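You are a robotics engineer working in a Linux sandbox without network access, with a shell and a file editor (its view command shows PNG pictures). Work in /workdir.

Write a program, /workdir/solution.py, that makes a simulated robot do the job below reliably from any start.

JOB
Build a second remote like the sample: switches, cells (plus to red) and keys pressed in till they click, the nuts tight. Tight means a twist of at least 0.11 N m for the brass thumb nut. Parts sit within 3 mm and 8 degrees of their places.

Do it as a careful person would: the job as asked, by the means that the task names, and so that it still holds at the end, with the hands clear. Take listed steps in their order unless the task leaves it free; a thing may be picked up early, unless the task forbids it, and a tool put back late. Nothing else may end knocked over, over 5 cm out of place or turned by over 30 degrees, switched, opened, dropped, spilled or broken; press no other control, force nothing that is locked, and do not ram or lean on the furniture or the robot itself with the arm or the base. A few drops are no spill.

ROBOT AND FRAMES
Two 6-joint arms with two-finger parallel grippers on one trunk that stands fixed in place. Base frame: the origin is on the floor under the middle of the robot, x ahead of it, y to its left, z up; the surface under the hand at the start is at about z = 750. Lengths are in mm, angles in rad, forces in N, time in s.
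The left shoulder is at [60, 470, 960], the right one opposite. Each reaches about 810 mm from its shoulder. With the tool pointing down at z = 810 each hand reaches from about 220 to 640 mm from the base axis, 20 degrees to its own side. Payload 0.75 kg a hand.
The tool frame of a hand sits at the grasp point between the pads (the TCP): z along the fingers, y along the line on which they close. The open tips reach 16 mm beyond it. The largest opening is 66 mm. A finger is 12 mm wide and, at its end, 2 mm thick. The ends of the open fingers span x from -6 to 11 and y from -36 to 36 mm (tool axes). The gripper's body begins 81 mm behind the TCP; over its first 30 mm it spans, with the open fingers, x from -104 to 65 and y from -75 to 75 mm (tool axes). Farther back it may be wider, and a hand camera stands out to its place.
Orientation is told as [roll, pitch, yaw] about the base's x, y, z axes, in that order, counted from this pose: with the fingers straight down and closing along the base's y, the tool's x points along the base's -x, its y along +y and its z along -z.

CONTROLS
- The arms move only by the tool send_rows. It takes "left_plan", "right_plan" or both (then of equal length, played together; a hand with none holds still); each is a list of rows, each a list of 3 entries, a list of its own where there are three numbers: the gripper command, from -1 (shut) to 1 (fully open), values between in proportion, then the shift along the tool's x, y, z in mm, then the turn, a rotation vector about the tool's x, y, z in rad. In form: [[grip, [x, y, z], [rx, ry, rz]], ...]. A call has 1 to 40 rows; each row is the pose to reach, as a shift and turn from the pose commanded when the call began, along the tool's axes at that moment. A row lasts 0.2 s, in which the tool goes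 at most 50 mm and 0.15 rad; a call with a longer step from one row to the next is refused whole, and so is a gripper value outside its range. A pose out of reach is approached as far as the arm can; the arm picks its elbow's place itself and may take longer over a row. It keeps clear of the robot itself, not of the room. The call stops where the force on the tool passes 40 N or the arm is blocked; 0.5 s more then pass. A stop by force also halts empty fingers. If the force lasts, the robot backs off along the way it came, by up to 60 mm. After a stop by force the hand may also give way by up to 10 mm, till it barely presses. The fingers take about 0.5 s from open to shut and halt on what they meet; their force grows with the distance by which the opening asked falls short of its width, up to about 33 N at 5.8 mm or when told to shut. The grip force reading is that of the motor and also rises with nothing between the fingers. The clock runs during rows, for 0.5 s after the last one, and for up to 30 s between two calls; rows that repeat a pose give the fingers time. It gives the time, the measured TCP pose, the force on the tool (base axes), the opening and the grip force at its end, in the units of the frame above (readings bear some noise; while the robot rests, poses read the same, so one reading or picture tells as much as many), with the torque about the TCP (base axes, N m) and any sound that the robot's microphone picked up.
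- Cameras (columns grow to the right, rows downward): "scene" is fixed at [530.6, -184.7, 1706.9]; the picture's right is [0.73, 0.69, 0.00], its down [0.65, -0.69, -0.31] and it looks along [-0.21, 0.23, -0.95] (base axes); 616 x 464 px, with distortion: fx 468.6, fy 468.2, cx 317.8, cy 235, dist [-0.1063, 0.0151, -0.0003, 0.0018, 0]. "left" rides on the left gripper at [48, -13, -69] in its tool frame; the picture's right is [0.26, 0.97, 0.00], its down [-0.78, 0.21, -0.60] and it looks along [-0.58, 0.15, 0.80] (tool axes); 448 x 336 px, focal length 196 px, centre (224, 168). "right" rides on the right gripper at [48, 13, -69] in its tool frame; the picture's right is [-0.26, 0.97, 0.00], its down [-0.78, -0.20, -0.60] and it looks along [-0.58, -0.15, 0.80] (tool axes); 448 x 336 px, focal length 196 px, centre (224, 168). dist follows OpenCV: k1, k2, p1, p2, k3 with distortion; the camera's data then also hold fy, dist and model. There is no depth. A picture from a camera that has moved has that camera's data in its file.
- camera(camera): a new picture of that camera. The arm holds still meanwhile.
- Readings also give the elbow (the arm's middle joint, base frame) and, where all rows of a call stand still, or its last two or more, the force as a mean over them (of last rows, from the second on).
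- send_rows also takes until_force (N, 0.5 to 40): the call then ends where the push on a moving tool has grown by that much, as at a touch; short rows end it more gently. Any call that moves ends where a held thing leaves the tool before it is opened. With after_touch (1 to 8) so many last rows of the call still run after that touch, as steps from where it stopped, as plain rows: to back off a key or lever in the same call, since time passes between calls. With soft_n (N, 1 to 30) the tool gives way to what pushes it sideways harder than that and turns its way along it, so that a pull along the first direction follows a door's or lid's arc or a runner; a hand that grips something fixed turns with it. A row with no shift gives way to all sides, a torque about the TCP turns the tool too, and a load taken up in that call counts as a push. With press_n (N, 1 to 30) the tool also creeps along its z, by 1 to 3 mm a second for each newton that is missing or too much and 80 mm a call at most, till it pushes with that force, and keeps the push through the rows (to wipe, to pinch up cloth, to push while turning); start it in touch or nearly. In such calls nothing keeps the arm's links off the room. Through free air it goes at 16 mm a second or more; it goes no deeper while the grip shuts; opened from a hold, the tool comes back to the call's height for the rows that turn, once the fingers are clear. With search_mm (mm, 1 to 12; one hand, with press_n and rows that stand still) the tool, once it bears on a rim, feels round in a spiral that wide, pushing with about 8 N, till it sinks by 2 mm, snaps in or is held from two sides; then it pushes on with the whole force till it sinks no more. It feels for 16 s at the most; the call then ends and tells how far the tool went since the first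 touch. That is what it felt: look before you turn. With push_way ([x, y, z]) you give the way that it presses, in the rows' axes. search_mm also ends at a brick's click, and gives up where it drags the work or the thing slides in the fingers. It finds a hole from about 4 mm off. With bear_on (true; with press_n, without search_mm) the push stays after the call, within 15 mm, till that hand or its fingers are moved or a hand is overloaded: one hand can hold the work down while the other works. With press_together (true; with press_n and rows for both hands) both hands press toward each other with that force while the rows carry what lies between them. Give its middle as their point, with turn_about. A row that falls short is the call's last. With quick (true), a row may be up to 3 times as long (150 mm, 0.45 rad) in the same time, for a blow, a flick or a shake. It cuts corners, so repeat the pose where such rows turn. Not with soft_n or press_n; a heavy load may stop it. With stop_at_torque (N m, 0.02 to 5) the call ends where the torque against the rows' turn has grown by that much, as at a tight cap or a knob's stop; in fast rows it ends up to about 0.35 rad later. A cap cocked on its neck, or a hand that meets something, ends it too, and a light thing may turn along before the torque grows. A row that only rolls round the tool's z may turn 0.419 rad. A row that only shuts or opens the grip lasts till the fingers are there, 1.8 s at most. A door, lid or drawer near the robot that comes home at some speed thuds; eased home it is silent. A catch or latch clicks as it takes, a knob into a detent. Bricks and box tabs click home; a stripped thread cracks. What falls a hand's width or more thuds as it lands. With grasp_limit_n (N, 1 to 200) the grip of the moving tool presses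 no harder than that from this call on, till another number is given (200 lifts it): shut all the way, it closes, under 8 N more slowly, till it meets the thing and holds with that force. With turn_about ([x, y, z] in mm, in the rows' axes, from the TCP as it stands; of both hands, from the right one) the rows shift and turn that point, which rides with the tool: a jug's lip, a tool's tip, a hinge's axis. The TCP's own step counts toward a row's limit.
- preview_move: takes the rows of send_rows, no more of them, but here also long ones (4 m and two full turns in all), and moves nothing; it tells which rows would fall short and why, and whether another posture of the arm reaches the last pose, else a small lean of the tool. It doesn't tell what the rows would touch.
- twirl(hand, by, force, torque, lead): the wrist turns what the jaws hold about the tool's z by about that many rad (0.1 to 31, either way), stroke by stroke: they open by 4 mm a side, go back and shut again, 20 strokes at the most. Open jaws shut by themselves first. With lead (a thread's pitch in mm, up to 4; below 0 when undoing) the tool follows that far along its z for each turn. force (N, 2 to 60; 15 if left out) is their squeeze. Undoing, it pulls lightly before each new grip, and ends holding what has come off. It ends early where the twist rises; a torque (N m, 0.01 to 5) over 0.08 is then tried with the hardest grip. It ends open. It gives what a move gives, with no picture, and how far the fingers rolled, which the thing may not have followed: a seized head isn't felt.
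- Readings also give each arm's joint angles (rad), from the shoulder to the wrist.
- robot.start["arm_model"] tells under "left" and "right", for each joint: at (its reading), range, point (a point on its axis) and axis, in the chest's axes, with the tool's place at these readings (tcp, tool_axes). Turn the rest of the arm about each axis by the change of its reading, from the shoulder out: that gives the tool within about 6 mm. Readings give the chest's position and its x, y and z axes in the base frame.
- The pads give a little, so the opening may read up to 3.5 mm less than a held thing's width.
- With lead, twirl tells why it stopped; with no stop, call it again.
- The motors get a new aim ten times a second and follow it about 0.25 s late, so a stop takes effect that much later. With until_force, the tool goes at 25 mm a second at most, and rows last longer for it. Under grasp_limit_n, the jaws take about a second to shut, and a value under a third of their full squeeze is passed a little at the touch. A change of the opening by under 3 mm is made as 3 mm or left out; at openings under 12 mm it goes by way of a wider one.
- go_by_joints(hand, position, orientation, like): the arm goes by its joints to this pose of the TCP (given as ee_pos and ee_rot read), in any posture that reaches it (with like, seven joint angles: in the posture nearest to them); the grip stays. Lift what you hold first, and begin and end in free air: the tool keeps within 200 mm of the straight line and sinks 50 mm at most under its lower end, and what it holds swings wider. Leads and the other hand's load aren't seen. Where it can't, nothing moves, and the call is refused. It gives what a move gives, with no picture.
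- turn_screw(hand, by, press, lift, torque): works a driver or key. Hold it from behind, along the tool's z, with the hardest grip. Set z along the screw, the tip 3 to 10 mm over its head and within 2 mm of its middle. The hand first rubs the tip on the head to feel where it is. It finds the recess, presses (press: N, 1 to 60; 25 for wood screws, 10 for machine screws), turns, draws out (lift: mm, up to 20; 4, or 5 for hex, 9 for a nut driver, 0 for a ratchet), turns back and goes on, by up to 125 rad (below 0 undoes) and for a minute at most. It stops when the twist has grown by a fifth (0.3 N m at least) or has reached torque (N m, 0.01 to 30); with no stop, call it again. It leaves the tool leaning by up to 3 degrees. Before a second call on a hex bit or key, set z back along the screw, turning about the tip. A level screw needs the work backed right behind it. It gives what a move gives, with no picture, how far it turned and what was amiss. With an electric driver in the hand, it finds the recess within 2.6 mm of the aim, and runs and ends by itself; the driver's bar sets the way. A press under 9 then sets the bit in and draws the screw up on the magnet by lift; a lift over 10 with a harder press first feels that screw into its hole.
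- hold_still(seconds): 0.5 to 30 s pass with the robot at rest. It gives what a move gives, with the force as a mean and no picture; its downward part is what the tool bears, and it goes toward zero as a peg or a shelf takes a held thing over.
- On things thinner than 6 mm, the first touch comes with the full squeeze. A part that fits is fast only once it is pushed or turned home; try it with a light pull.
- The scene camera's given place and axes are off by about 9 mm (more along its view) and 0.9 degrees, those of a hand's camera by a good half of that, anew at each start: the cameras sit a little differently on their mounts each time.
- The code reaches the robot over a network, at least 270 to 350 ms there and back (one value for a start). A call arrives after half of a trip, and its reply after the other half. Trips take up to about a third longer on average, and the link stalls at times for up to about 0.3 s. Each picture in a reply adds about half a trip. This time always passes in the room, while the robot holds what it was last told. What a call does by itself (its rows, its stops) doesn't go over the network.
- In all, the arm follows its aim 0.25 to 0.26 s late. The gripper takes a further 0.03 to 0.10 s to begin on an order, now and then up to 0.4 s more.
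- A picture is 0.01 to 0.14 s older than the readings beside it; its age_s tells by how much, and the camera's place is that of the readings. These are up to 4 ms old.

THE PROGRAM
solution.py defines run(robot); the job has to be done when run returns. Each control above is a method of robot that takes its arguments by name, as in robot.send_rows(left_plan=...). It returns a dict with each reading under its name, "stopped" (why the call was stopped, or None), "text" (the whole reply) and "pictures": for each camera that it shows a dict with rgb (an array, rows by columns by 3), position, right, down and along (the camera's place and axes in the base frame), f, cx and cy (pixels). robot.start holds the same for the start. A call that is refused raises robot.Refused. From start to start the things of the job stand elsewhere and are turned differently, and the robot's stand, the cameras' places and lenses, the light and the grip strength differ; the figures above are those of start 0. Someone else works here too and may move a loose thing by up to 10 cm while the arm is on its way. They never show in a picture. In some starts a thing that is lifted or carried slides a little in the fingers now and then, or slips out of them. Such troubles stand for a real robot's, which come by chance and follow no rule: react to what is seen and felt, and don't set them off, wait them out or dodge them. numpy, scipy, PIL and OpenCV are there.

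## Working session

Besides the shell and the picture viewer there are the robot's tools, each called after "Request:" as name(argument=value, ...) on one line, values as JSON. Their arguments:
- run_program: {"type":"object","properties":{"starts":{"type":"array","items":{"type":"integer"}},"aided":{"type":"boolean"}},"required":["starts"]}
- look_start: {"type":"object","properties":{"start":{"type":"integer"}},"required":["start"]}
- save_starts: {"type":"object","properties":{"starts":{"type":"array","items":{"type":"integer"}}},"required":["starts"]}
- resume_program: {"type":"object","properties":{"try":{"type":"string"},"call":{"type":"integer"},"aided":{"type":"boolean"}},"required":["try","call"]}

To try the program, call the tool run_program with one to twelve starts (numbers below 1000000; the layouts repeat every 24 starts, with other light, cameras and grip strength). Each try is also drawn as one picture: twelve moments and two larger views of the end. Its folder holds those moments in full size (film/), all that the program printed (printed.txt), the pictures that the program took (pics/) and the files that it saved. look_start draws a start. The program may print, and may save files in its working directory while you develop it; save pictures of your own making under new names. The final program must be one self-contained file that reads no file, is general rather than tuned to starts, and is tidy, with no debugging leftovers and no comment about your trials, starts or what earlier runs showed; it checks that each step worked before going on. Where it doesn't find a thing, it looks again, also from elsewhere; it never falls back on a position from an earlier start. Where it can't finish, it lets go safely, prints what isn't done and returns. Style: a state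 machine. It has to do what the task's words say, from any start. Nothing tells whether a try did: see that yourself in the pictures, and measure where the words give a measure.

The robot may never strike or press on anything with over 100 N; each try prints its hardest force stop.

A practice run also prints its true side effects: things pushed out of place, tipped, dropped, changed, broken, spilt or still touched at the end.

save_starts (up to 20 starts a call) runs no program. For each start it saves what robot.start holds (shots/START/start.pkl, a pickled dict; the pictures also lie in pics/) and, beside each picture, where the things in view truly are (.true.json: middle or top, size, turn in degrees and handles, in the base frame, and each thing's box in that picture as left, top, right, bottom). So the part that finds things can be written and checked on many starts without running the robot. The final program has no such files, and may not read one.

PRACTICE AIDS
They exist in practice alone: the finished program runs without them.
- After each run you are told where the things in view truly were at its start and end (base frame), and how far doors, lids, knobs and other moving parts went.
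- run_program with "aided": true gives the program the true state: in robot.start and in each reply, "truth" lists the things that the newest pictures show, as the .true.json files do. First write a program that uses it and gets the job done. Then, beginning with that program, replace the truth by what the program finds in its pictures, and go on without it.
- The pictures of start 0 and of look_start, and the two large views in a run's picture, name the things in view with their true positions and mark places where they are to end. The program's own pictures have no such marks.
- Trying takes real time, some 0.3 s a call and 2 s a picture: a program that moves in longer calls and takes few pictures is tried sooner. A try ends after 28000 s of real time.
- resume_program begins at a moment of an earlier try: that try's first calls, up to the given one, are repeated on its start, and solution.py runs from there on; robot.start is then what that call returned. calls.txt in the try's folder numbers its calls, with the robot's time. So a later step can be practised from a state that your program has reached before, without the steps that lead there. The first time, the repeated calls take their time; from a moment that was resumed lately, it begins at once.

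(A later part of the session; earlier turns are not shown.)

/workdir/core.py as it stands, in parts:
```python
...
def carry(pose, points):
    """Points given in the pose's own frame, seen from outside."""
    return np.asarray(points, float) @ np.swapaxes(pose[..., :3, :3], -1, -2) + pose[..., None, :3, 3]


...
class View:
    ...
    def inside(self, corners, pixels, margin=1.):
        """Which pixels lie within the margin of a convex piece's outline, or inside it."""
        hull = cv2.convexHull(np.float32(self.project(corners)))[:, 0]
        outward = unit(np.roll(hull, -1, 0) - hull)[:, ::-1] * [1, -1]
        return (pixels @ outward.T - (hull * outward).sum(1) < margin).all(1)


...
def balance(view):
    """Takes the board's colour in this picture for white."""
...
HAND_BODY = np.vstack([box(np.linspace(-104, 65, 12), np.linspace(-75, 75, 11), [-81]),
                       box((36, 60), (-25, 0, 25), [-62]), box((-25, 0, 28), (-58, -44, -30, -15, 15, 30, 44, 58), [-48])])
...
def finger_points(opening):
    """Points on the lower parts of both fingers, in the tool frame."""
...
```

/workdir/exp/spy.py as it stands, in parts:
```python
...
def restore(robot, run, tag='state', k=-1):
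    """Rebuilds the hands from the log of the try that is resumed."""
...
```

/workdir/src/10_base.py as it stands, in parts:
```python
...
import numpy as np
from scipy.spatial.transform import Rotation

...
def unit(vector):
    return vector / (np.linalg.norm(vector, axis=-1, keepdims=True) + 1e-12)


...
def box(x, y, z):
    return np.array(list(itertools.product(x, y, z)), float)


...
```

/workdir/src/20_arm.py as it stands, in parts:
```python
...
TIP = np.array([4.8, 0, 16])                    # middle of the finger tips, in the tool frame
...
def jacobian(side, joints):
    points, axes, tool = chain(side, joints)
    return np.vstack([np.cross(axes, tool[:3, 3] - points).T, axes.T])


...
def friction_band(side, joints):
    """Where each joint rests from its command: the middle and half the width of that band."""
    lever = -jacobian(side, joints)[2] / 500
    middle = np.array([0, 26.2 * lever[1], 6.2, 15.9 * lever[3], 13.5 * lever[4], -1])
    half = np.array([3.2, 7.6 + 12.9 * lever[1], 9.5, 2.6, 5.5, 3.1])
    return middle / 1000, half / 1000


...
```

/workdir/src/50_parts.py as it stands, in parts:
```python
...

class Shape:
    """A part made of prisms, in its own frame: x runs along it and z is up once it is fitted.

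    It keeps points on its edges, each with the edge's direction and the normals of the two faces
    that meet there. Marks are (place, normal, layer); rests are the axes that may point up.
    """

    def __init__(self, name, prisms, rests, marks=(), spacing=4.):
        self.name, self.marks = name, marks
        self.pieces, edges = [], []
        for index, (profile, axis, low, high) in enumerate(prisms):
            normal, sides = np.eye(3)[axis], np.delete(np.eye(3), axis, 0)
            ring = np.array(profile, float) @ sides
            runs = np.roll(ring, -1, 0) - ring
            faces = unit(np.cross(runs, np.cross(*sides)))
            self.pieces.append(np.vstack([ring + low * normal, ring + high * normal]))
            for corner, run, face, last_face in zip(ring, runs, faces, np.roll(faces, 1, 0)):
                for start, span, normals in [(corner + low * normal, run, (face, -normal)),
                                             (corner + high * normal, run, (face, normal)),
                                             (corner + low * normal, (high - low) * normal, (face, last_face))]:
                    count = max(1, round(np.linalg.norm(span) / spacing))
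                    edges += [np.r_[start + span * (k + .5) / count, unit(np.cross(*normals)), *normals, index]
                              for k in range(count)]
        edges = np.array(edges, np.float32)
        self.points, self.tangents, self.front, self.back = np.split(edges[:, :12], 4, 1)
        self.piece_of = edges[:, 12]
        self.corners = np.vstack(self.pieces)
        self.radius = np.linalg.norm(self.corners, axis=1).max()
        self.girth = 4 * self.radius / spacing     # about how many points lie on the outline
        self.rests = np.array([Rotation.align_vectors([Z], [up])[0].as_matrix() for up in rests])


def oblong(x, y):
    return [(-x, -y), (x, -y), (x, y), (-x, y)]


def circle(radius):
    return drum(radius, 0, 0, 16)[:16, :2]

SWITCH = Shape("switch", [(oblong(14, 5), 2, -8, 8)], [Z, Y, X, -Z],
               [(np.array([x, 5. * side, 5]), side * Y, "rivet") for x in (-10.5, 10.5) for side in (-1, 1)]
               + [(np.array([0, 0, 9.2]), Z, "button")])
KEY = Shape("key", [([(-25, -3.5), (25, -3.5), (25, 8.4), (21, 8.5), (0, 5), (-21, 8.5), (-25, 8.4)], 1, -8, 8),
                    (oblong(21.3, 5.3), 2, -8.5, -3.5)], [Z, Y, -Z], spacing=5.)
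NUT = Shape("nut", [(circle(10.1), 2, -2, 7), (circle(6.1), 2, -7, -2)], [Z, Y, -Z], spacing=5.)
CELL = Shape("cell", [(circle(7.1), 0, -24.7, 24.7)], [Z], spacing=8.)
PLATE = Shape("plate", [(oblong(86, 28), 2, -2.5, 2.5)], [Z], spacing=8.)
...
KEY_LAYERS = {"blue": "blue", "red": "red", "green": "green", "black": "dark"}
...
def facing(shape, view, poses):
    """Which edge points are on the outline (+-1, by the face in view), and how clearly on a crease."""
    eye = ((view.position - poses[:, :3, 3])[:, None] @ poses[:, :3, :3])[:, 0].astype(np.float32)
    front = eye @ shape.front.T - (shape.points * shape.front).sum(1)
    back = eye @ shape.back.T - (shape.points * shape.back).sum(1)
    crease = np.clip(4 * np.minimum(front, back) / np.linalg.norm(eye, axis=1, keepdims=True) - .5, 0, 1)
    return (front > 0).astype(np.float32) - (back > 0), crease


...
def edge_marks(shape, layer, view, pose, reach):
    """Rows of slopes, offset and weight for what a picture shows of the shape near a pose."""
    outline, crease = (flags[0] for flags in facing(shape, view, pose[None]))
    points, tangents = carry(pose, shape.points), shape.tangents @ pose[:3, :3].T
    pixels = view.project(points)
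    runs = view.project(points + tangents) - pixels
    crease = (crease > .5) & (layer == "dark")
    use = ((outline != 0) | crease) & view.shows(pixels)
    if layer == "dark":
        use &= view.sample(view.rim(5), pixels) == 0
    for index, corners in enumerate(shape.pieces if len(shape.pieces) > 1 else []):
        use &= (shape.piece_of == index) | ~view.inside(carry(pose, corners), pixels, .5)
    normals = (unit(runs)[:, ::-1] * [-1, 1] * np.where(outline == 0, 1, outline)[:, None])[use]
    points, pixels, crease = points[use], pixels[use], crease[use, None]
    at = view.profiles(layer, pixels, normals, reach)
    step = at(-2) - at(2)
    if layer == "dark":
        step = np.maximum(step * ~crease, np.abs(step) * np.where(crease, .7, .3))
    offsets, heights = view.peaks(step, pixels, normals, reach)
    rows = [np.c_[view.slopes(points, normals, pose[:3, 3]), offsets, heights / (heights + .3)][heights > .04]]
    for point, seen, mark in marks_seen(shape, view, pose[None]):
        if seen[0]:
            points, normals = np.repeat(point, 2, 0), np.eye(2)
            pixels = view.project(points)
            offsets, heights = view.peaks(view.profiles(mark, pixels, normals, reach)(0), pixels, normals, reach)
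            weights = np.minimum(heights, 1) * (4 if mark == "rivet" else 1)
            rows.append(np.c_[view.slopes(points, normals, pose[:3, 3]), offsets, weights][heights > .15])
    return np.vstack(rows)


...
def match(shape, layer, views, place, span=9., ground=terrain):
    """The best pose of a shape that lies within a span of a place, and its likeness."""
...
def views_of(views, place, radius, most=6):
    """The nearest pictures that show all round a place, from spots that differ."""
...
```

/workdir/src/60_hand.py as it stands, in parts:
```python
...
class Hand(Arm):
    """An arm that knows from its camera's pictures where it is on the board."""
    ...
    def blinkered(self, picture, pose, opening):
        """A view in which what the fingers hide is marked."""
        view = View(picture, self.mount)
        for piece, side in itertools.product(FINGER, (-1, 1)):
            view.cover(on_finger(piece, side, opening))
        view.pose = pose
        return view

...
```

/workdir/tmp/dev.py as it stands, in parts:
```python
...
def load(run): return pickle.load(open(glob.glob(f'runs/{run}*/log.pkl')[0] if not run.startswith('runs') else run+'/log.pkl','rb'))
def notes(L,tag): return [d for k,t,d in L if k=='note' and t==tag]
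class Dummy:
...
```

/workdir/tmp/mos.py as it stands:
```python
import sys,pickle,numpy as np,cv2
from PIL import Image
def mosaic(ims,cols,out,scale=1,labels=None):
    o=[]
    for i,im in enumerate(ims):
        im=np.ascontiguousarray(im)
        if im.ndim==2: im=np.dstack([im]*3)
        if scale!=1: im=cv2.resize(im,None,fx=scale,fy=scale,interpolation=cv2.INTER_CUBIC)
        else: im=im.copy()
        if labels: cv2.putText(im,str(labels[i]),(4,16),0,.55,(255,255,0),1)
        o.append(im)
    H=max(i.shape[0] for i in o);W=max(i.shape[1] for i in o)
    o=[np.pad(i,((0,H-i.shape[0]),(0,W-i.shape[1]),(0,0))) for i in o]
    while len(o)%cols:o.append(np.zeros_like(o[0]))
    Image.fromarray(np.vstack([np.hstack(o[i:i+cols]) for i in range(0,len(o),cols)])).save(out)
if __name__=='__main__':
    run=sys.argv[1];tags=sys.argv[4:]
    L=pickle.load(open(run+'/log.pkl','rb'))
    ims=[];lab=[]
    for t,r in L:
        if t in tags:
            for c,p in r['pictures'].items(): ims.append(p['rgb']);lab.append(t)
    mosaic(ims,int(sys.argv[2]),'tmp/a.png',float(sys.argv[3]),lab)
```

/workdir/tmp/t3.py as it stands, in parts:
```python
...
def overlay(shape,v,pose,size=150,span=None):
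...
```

View /workdir/tmp/a.png

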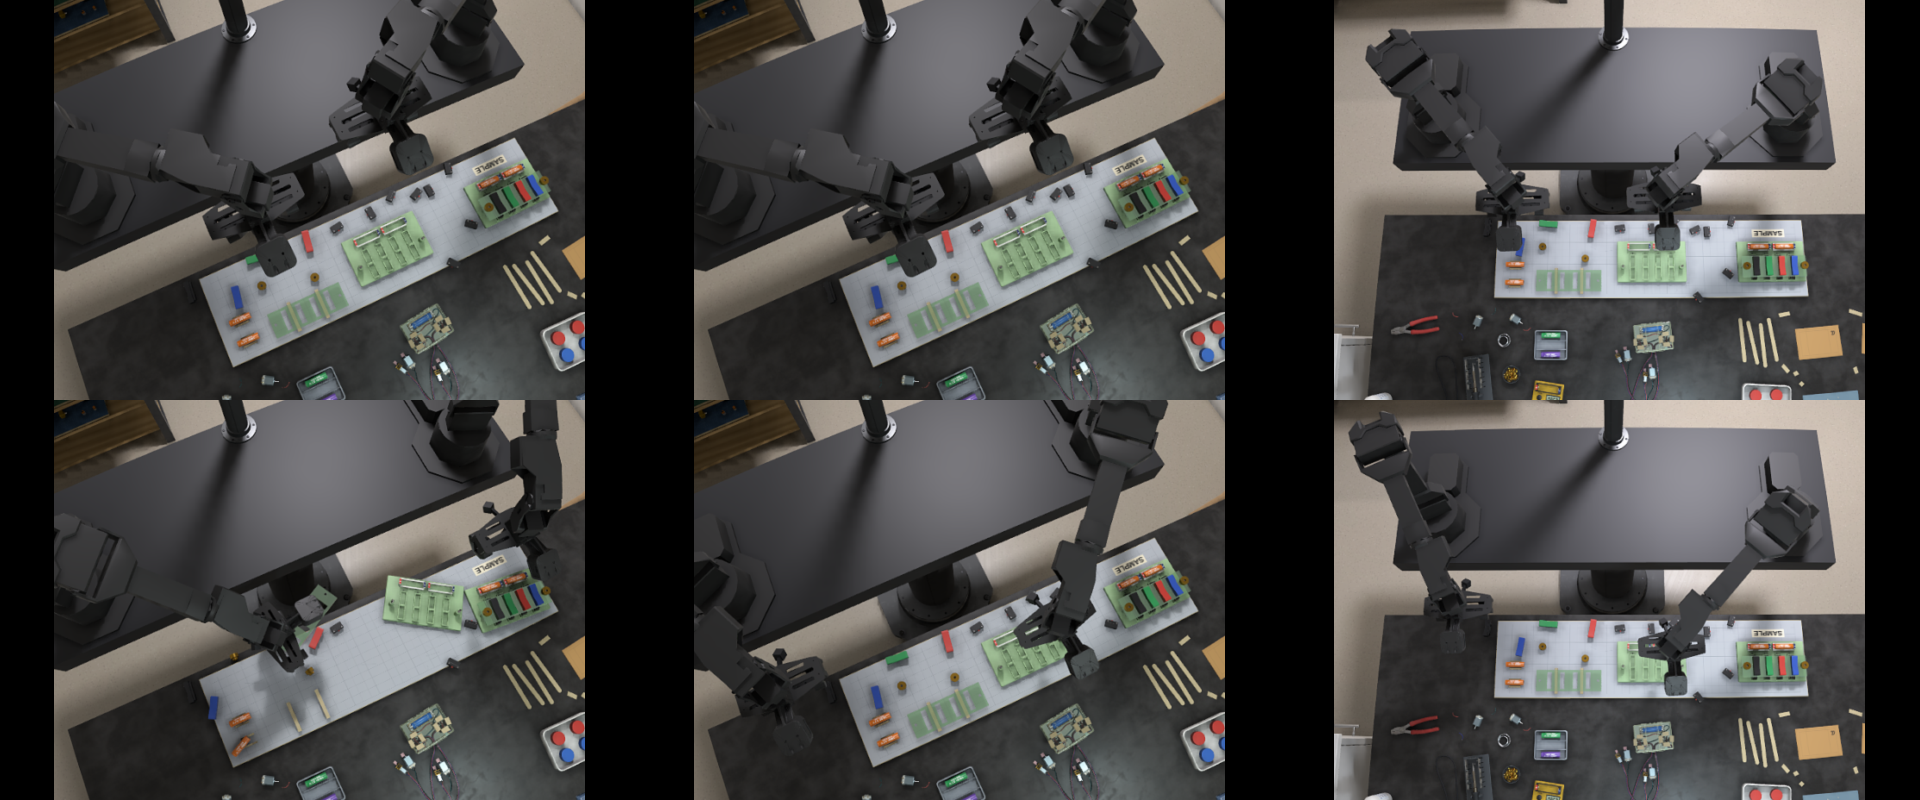

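```bash
cd /workdir; cat > tmp/t10.py <<'E'
from dev import *
import re
L=load('008_start24')
out=[]
for T,t in notes(L,'pv'):
    bad='short' in t
    P=carry(T,np.vstack([HAND_BODY,HAND_BODY-30*Z,finger_points(33)]))
    W=T[:3,3]-200*T[:3,2]
    m=re.search(r'row ([\d, ]+) \(row \d: ([^;]*); short by ([\d.]+)',t)
    d_axis=np.hypot(P[:,0]-60,P[:,1]-470).min()
    plat=np.hypot(np.maximum(P[:,0]-150,0),np.maximum(P[:,2]-833,0)).min()
    low=P[P[:,2]<833]
    out.append((d_axis,plat,np.hypot(W[0]-60,W[1]-470),P[:,0].min(),T[2,3],m.groups() if m else '', T[1,3]))
for o in sorted(out,key=lambda o:o[0]):
    if o[5] or o[0]<130 or o[1]<15: print(np.round(o[:5]),round(o[6]),o[5])
print(len(out))
for n,z,q,qc,F,T in notes(L,'press'):
    mid,half=friction_band(1,q)
    print(z,F,((q-qc-mid)*1000).round(1),carry(T,[TIP])[0][2].round(2))
print(half*1000,jacobian(1,q)[:3],q)
E
OMP_NUM_THREADS=1 python3 tmp/t10.py
```

```text
[ 18.   1. 132.  74. 840.] 403 ('3', "the arm would meet the robot's body", '44.0')
[ 20.   0. 117.  80. 820.] 493 ('3', "the arm would meet the robot's body", '58.0')
[ 41.  41. 158.  41. 889.] 516 ('3', "the arm would meet the robot's body", '42.0')
[ 43.  48. 119.  88. 859.] 438 ('3', "the arm would meet the robot's body", '11.0')
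[ 47.  25. 147. 106. 864.] 387 ('3', "the arm would meet the robot's body", '8.0')
[ 61.   0. 203.  79. 798.] 376 ('3', "the arm would meet the robot's body", '71.0')
[ 61.   4. 139.  66. 835.] 405 ('3', "the arm would meet the robot's body", '49.0')
[ 69.   0. 144. 113. 784.] 458 ('3', "the arm would meet the robot's body", '34.0')
[ 70.  29. 161. 108. 870.] 402 ('3', "the arm would meet the robot's body", '16.0')
[ 72.  32. 162. 110. 843.] 411 ('3', "the arm would meet the robot's body", '7.0')
[ 72.   6. 150. 129. 795.] 533 ('3', "the arm would meet the robot's body", '39.0')
[ 73.  17. 239. 105. 859.] 366 
[ 75.   0. 162.  99. 792.] 574 ('3', "the arm would meet the robot's body", '47.0')
[ 75.   0. 155.  85. 782.] 509 ('3', "the arm would meet the robot's body", '46.0')
[ 78.   8. 155. 101. 800.] 416 ('3', "the arm would meet the robot's body", '42.0')
[ 78.  33. 153.  80. 873.] 388 ('3', "the arm would meet the robot's body", '6.0')
[ 80.  41. 204. 139. 851.] 500 ('3', "the arm would meet the robot's body", '4.0')
[ 80.   5. 159. 134. 794.] 477 ('3', "the arm would meet the robot's body", '30.0')
[ 81.   0. 192. 119. 767.] 431 ('3', "the arm would meet the robot's body", '29.0')
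[ 83.   1. 157. 112. 785.] 407 ('3', "the arm would meet the robot's body", '39.0')
[ 83.  32. 160. 125. 820.] 453 ('3', "the arm would meet the robot's body", '14.0')
[ 87.  21. 165.  69. 864.] 365 ('3', "the arm would meet the robot's body", '4.0')
[ 87.  50. 149. 133. 856.] 428 
[ 88.   0. 170.  74. 802.] 357 ('3', "the arm would meet the robot's body", '49.0')
[ 89.  48. 146. 143. 830.] 448 
[ 92.   0. 164. 118. 798.] 376 ('3', "the arm would meet the robot's body", '11.0')
[ 92.  19. 214. 120. 794.] 381 ('3', "the arm would meet the robot's body", '19.0')
[ 94.   8. 180. 142. 785.] 516 
[ 96.  17. 191. 155. 776.] 522 ('3', "the arm would meet the robot's body", '10.0')
[ 96.  64. 210. 153. 840.] 496 
[ 97.   0. 226. 120. 764.] 515 ('3', "the arm would meet the robot's body", '37.0')
[105.  55. 183. 105. 868.] 583 
[106.   0. 181. 128. 787.] 519 ('3', "the arm would meet the robot's body", '7.0')
[106.  40. 213. 164. 782.] 484 
[107.  20. 225. 164. 764.] 490 
[109.  47. 240. 168. 793.] 534 
[110.  74. 220. 163. 871.] 548 
[114.   0. 200. 106. 779.] 272 ('3', "the arm would meet the robot's body", '50.0')
[116.   0. 194.  99. 768.] 319 ('3', "the arm would meet the robot's body", '45.0')
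[116.   1. 192. 110. 804.] 374 ('3', "the arm would meet the robot's body", '8.0')
[116.   0. 192.  66. 776.] 336 ('3', "the arm would meet the robot's body", '48.0')
[117.   5. 209.  64. 802.] 594 ('3', "the arm would meet the robot's body", '41.0')
[117.  10. 195. 131. 781.] 581 ('3', "the arm would meet the robot's body", '20.0')
[119.  17. 232. 138. 794.] 392 ('3', "the arm would meet the robot's body", '17.0')
[121. 106. 225. 137. 893.] 309 
[121.   7. 201. 105. 793.] 299 ('3', "the arm would meet the robot's body", '33.0')
[124.  40. 215. 154. 799.] 358 
[124.  34. 219. 177. 793.] 421 
[124.   0. 225.  46. 800.] 323 ('3', "the arm would meet the robot's body", '58.0')
[124.  60. 202.  63. 892.] 293 
[125.   4. 200. 109. 790.] 340 ('3', "the arm would meet the robot's body", '29.0')
[125.  17. 200.  91. 861.] 312 
[126.  36. 210. 183. 778.] 351 
[127.  52. 287. 139. 861.] 314 
[128.  53. 253. 181. 778.] 568 
[128.   0. 205. 130. 803.] 547 
[128.  21. 247. 171. 773.] 435 
[128.  32. 223. 172. 780.] 601 
[128.  27. 206. 165. 803.] 300 
[129.   0. 223.  61. 797.] 298 ('3', "the arm would meet the robot's body", '53.0')
[134.   8. 251. 123. 786.] 362 ('3', "the arm would meet the robot's body", '31.0')
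[153.   0. 323. 141. 797.] 303 ('3', "the arm would meet the robot's body", '17.0')
[162.   0. 204.  67. 820.] 203 ('3', "the arm would meet the robot's body", '64.0')
[173.   0. 270.  41. 799.] 252 ('3', "the arm would meet the robot's body", '83.0')
[174.  14. 277. 142. 791.] 256 ('3', "the arm would meet the robot's body", '21.0')
[177.   0. 274. 123. 770.] 298 ('3', "the arm would meet the robot's body", '21.0')
[177.  15. 259.  66. 848.] 199 ('3', "the arm would meet the robot's body", '17.0')
[178.   0. 335.  75. 782.] 258 ('3', "the arm would meet the robot's body", '76.0')
[187.   0. 283. 126. 772.] 219 ('3', "the arm would meet the robot's body", '11.0')
[192.   0. 320. 115. 786.] 281 ('3', "the arm would meet the robot's body", '44.0')
[199.   0. 330.  94. 778.] 174 ('3', "the arm would meet the robot's body", '56.0')
[206.   6. 281. 113. 806.] 241 ('3', "the arm would meet the robot's body", '14.0')
[209.   0. 303.  90. 766.] 183 ('3', "the arm would meet the robot's body", '57.0')
[222.  26. 288. 137. 799.] 155 ('3', "the arm would meet the robot's body", '9.0')
[228.  14. 298.  95. 855.] 137 ('3', "the arm would meet the robot's body", '28.0')
[238.   5. 339. 131. 775.] 115 ('3', "the arm would meet the robot's body", '26.0')
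[239.   2. 322.  84. 796.] 148 ('3', "the arm would meet the robot's body", '46.0')
[244.   2. 342. 105. 788.] 164 ('3', "the arm would meet the robot's body", '43.0')
[245.   0. 354. 112. 768.] 226 ('3', "the arm would meet the robot's body", '45.0')
[247.   0. 349. 101. 780.] 190 ('3', "the arm would meet the robot's body", '60.0')
[267.   0. 341.  74. 784.] 106 ('3', "the arm would meet the robot's body", '53.0')
[282.   1. 373. 104. 784.] 88 ('1, 2, 3', 'joint 6 at its end (1 is at the shoulder)', '16.0')
[284.   0. 426.  97. 768.] 91 ('3', "the arm would meet the robot's body", '62.0')
[291.   8. 417. 138. 775.] 84 ('3', "the arm would meet the robot's body", '22.0')
[294.   0. 413. 128. 770.] 152 ('3', "the arm would meet the robot's body", '13.0')
[294.   9. 370. 129. 779.] 126 ('3', "the arm would meet the robot's body", '19.0')
[295.   7. 370.  84. 834.] 104 
[298.   1. 380. 125. 786.] 65 ('3', "the arm would meet the robot's body", '20.0')
[305.   1. 441. 136. 799.] 136 
[307.  10. 444. 142. 773.] 83 ('3', "the arm would meet the robot's body", '19.0')
[307.  15. 481. 164. 829.] 170 
[322.   9. 452. 116. 797.] 59 ('3', "the arm would meet the robot's body", '24.0')
[323.  20. 442. 145. 786.] 160 ('3', "the arm would meet the robot's body", '11.0')
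[346.  10. 426. 110. 794.] 61 ('3', "the arm would meet the robot's body", '18.0')
[360.   7. 480. 148. 780.] 99 ('3', "the arm would meet the robot's body", '12.0')
[369.   9. 420. 131. 798.] 35 ('3', "the arm would meet the robot's body", '20.0')
[372.  10. 502. 124. 788.] 74 ('3', "the arm would meet the robot's body", '28.0')
[373.   0. 504. 141. 764.] 73 ('3', "the arm would meet the robot's body", '5.0')
[380.  22. 479. 132. 797.] -10 ('3', "the arm would meet the robot's body", '10.0')
[382.  10. 460. 135. 778.] 11 ('3', "the arm would meet the robot's body", '18.0')
[393.   5. 502. 105. 799.] 26 ('3', "the arm would meet the robot's body", '42.0')
[394.   0. 472. 117. 786.] -66 ('3', "the arm would meet the robot's body", '42.0')
[396.   0. 521.  97. 779.] -37 ('3', "the arm would meet the robot's body", '58.0')
[396.  17. 463. 138. 771.] 36 ('3', "the arm would meet the robot's body", '7.0')
[405.   0. 433. 118. 766.] -42 ('3', "the arm would meet the robot's body", '25.0')
[407.  14. 521. 117. 795.] -3 ('3', "the arm would meet the robot's body", '20.0')
[415.  50. 554. 187. 792.] 23 ('1, 2', 'joint 5 at its end (1 is at the shoulder)', '29.0')
[418.  24. 512. 118. 850.] -74 ('3', "the arm would meet the robot's body", '20.0')
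[432.   9. 524. 128. 773.] -55 ('3', "the arm would meet the robot's body", '18.0')
[434.  50. 574. 156. 875.] 19 ('1, 2, 3', 'joint 5 at its end (1 is at the shoulder)', '88.0')
[435.   0. 561. 105. 793.] 19 ('1, 2, 3', 'joint 5 at its end (1 is at the shoulder)', '12.0')
[447.   0. 517.  86. 772.] -27 ('3', "the arm would meet the robot's body", '69.0')
[454.  17. 581. 132. 797.] -88 ('1, 2, 3', 'the arm is stretched', '49.0')
[456.  69. 519. 137. 894.] -41 ('1', 'the arm is stretched', '8.0')
[461.  79. 588. 155. 876.] -15 ('1, 2, 3', 'joint 5 at its end (1 is at the shoulder)', '83.0')
[471.  86. 546. 163. 857.] -39 ('1, 2', 'the arm is stretched', '27.0')
[483.  62. 559. 182. 799.] -51 ('1, 2', 'the arm is stretched', '39.0')
[489.   4. 575.  87. 822.] -94 ('1, 2, 3', 'the arm is stretched', '38.0')
[494.  36. 573. 166. 796.] -71 ('1, 2', 'the arm is stretched', '33.0')
[503.  63. 566. 186. 815.] -91 ('1, 2', 'the arm is stretched', '46.0')
190
10 [-0.37  0.39  1.55] [ -5.6  -8.5 -10.1  -2.5   6.   -1.1] 7.96
4 [ 0.49 -0.18  2.24] [ -4.2 -12.7 -10.7   0.2   6.7  -6. ] 3.33
2 [0.32 0.17 1.74] [ -1.9 -11.8 -11.3  -6.3   1.1   0.8] 1.1
0 [-0.76 -0.92  6.64] [  3.6 -14.8 -11.1  -8.2   3.9   4.9] -0.0
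-2 [-2.59  0.87 16.19] [  1.4 -20.7 -11.6  -8.1  10.4   4.5] -0.1
-4 [-4.95  2.97 24.64] [  0.2 -27.6 -10.8  -9.5  14.6   5.9] -0.11
('F', 0) [-4.44  2.28 25.64] [  0.7 -28.4  -9.4 -10.9  12.    7.6] 0.16
('F', 5) [-4.88  2.34 29.34] [ -2.8 -34.5 -11.8  -1.7   9.2  -3.7] 0.05
('F', 10) [-4.03  1.39 31.16] [ -4.4 -40.5 -15.1   2.1   8.2  -8.4] 0.04
('F', 15) [-3.69  0.96 34.2 ] [ -2.7 -46.8 -17.8  -2.8   6.4  -3.6] 0.04
[ 3.2  15.63  9.5   2.6   5.5   3.1 ] [[-114.3  -172.5  -422.98  -35.33 -188.     -0.  ]
 [-289.3    66.56  163.2   -97.42   68.12    0.  ]
 [   0.   -311.05 -164.54    1.34   -3.95   -0.  ]] [0.37 0.3  2.27 0.02 0.54 0.36]
```

```bash
cd /workdir
python3 - <<'E'
p='/workdir/src/50_parts.py';s=open(p).read()
s=s.replace('''        self.rests = np.array([Rotation.align_vectors([Z], [up])[0].as_matrix() for up in rests])
''','''        self.rests = np.array([Rotation.align_vectors([Z], [up])[0].as_matrix() for up in rests])
        self.bare = np.ones((len(SIGHTS), len(edges)), bool)     # for each line of sight: not backed by another piece
        for index, corners in enumerate(self.pieces if len(prisms) > 1 else []):
            planes = ConvexHull(corners).equations
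            heights, slants = self.points @ planes[:, :3].T + planes[:, 3] - .2, (SIGHTS @ planes[:, :3].T)[:, None] + 1e-9
            enter = np.where(slants < 0, -heights / slants, -np.inf).max(-1)
            leave = np.where(slants > 0, -heights / slants, np.inf).min(-1)
            self.bare &= (enter > leave) | (self.piece_of == index)
''')
s=s.replace('''class Shape:''','''SIGHTS = unit(box(*[np.arange(-7, 8)] * 3) + 1e-6)


class Shape:''')
s=s.replace('''    return (front > 0).astype(np.float32) - (back > 0), crease
''','''    bare = shape.bare[np.rint(7 * eye / np.abs(eye).max(1, keepdims=True) + 7).astype(int) @ [225, 15, 1]]
    return ((front > 0).astype(np.float32) - (back > 0)) * bare, crease * bare
''')
s=s.replace('''    for index, corners in enumerate(shape.pieces if len(shape.pieces) > 1 else []):
        use &= (shape.piece_of == index) | ~view.inside(carry(pose, corners), pixels, .5)
''','')
open(p,'w').write(s)
p='/workdir/src/10_base.py';s=open(p).read()
s=s.replace("from scipy.spatial.transform","from scipy.spatial import ConvexHull\nfrom scipy.spatial.transform");open(p,'w').write(s)
E
python3 build.py; cat >> tmp/dev.py <<'E'
def run_views(run,tag='view'):
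    L=load(run);D=Dummy(L);st=notes(L,'state')[0];H={}
    for n,m,cal,cmd in st: H[n]=Hand(D,n,cal['state'][:4]);H[n].mount=m
    out=[]
    for d in notes(L,tag):
        n,shot,pose=d[:3];v=H[n].blinkered(shot[0],pose,shot[2]);balance(v);v.hand=n;v.extra=d[3:];out.append(v)
    T=L[0][2].get('truth');m=None
    if T: m=np.array([t['centre'] for t in T if 'plate' in t['name']][0])+[-60,220,-11]
    return out,T,m
def kind(n): return (SWITCH,'dark') if 'switch' in n else (NUT,'yellow') if 'nut' in n else (CELL,'yellow') if 'cell' in n else (PLATE,'pale green') if 'plate' in n else (KEY,KEY_LAYERS[n.split()[0]])
E
cat > tmp/t11.py <<'E'
from dev import *
from t3 import overlay
ims=[];lab=[];rs=np.random.default_rng(0)
for run in sys.argv[2:]:
    V,T,m=run_views(run)
    for t in T:
        if not any(k in t['name'] for k in sys.argv[1].split(',')): continue
        n=t['name'];p=np.array(t['centre'])-m;shape,layer=kind(n)
        vs=views_of(V,p,min(shape.radius,40),5)
        if len(vs)<2: print(run,n,'no views');continue
        t0=time.time();P,sc=match(shape,layer,vs,p+rs.uniform(-5,5,3))
        print(run,n,p,len(vs),'err',P[:3,3]-p,'tilt',t['tilt'],round(np.degrees(np.arccos(P[2,2]))),'score %.2f'%sc,'%.1fs'%(time.time()-t0))
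        ims+=[overlay(shape,v,P) for v in (vs*2)[:3]];lab+=[run[-2:]+' %.2f'%sc,'','']
mosaic(ims,12,'tmp/a.png',labels=lab)
E
OMP_NUM_THREADS=1 python3 tmp/t11.py rocker,nut 007_start24 007_start27 007_start44
```

```text
007_start24 brass thumb nut [ -13. -432.    1.] 5 err [0.23 0.67 0.1 ] tilt 90 90 score 1.02 0.3s
007_start24 brass thumb nut [  98. -417.    7.] 5 err [0.46 0.19 0.01] tilt 0 0 score 1.03 0.3s
007_start24 blue rocker key [ -95. -180.    9.] 5 err [-0.19  0.22 -0.48] tilt 0 0 score 1.04 0.4s
007_start24 red rocker key [ -95. -331.    9.] 5 err [-0.17  0.12 -0.49] tilt 0 0 score 1.00 0.4s
007_start24 green rocker key [ -83. -412.    9.] 5 err [ 0.23  0.28 -0.5 ] tilt 0 0 score 1.06 0.4s
007_start27 brass thumb nut [ 117. -410.   -2.] 5 err [0.25 0.62 0.01] tilt 0 0 score 1.10 0.3s
007_start27 brass thumb nut [ -93. -326.    7.] 5 err [-0.31  0.75 -0.01] tilt 0 0 score 0.96 0.3s
007_start27 blue rocker key [ -75. -178.    9.] 5 err [ 0.47  0.41 -0.51] tilt 0 0 score 1.10 0.3s
007_start27 red rocker key [ -23. -157.    9.] 5 err [ 0.29  0.18 -0.51] tilt 0 0 score 1.01 0.2s
007_start27 green rocker key [ -35. -339.    9.] 5 err [ 0.12  0.37 -0.51] tilt 0 0 score 1.02 0.2s
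007_start44 brass thumb nut [ -98. -398.    7.] 5 err [-0.8   0.21  0.  ] tilt 0 0 score 0.37 0.3s
007_start44 brass thumb nut [ -23. -430.    1.] 5 err [-0.3   3.94  4.17] tilt 90 101 score 0.22 0.3s
007_start44 blue rocker key [ 127. -354.   -1.] 5 err [ 1.1  -0.5  -0.01] tilt 90 90 score 0.42 0.4s
007_start44 red rocker key [ -54. -232.    9.] 5 err [ 1.31 -0.8  -0.49] tilt 0 0 score 0.55 0.2s
007_start44 green rocker key [  -6. -289.    9.] 5 err [ 0.67  0.29 -0.5 ] tilt 0 0 score 0.51 0.2s
```

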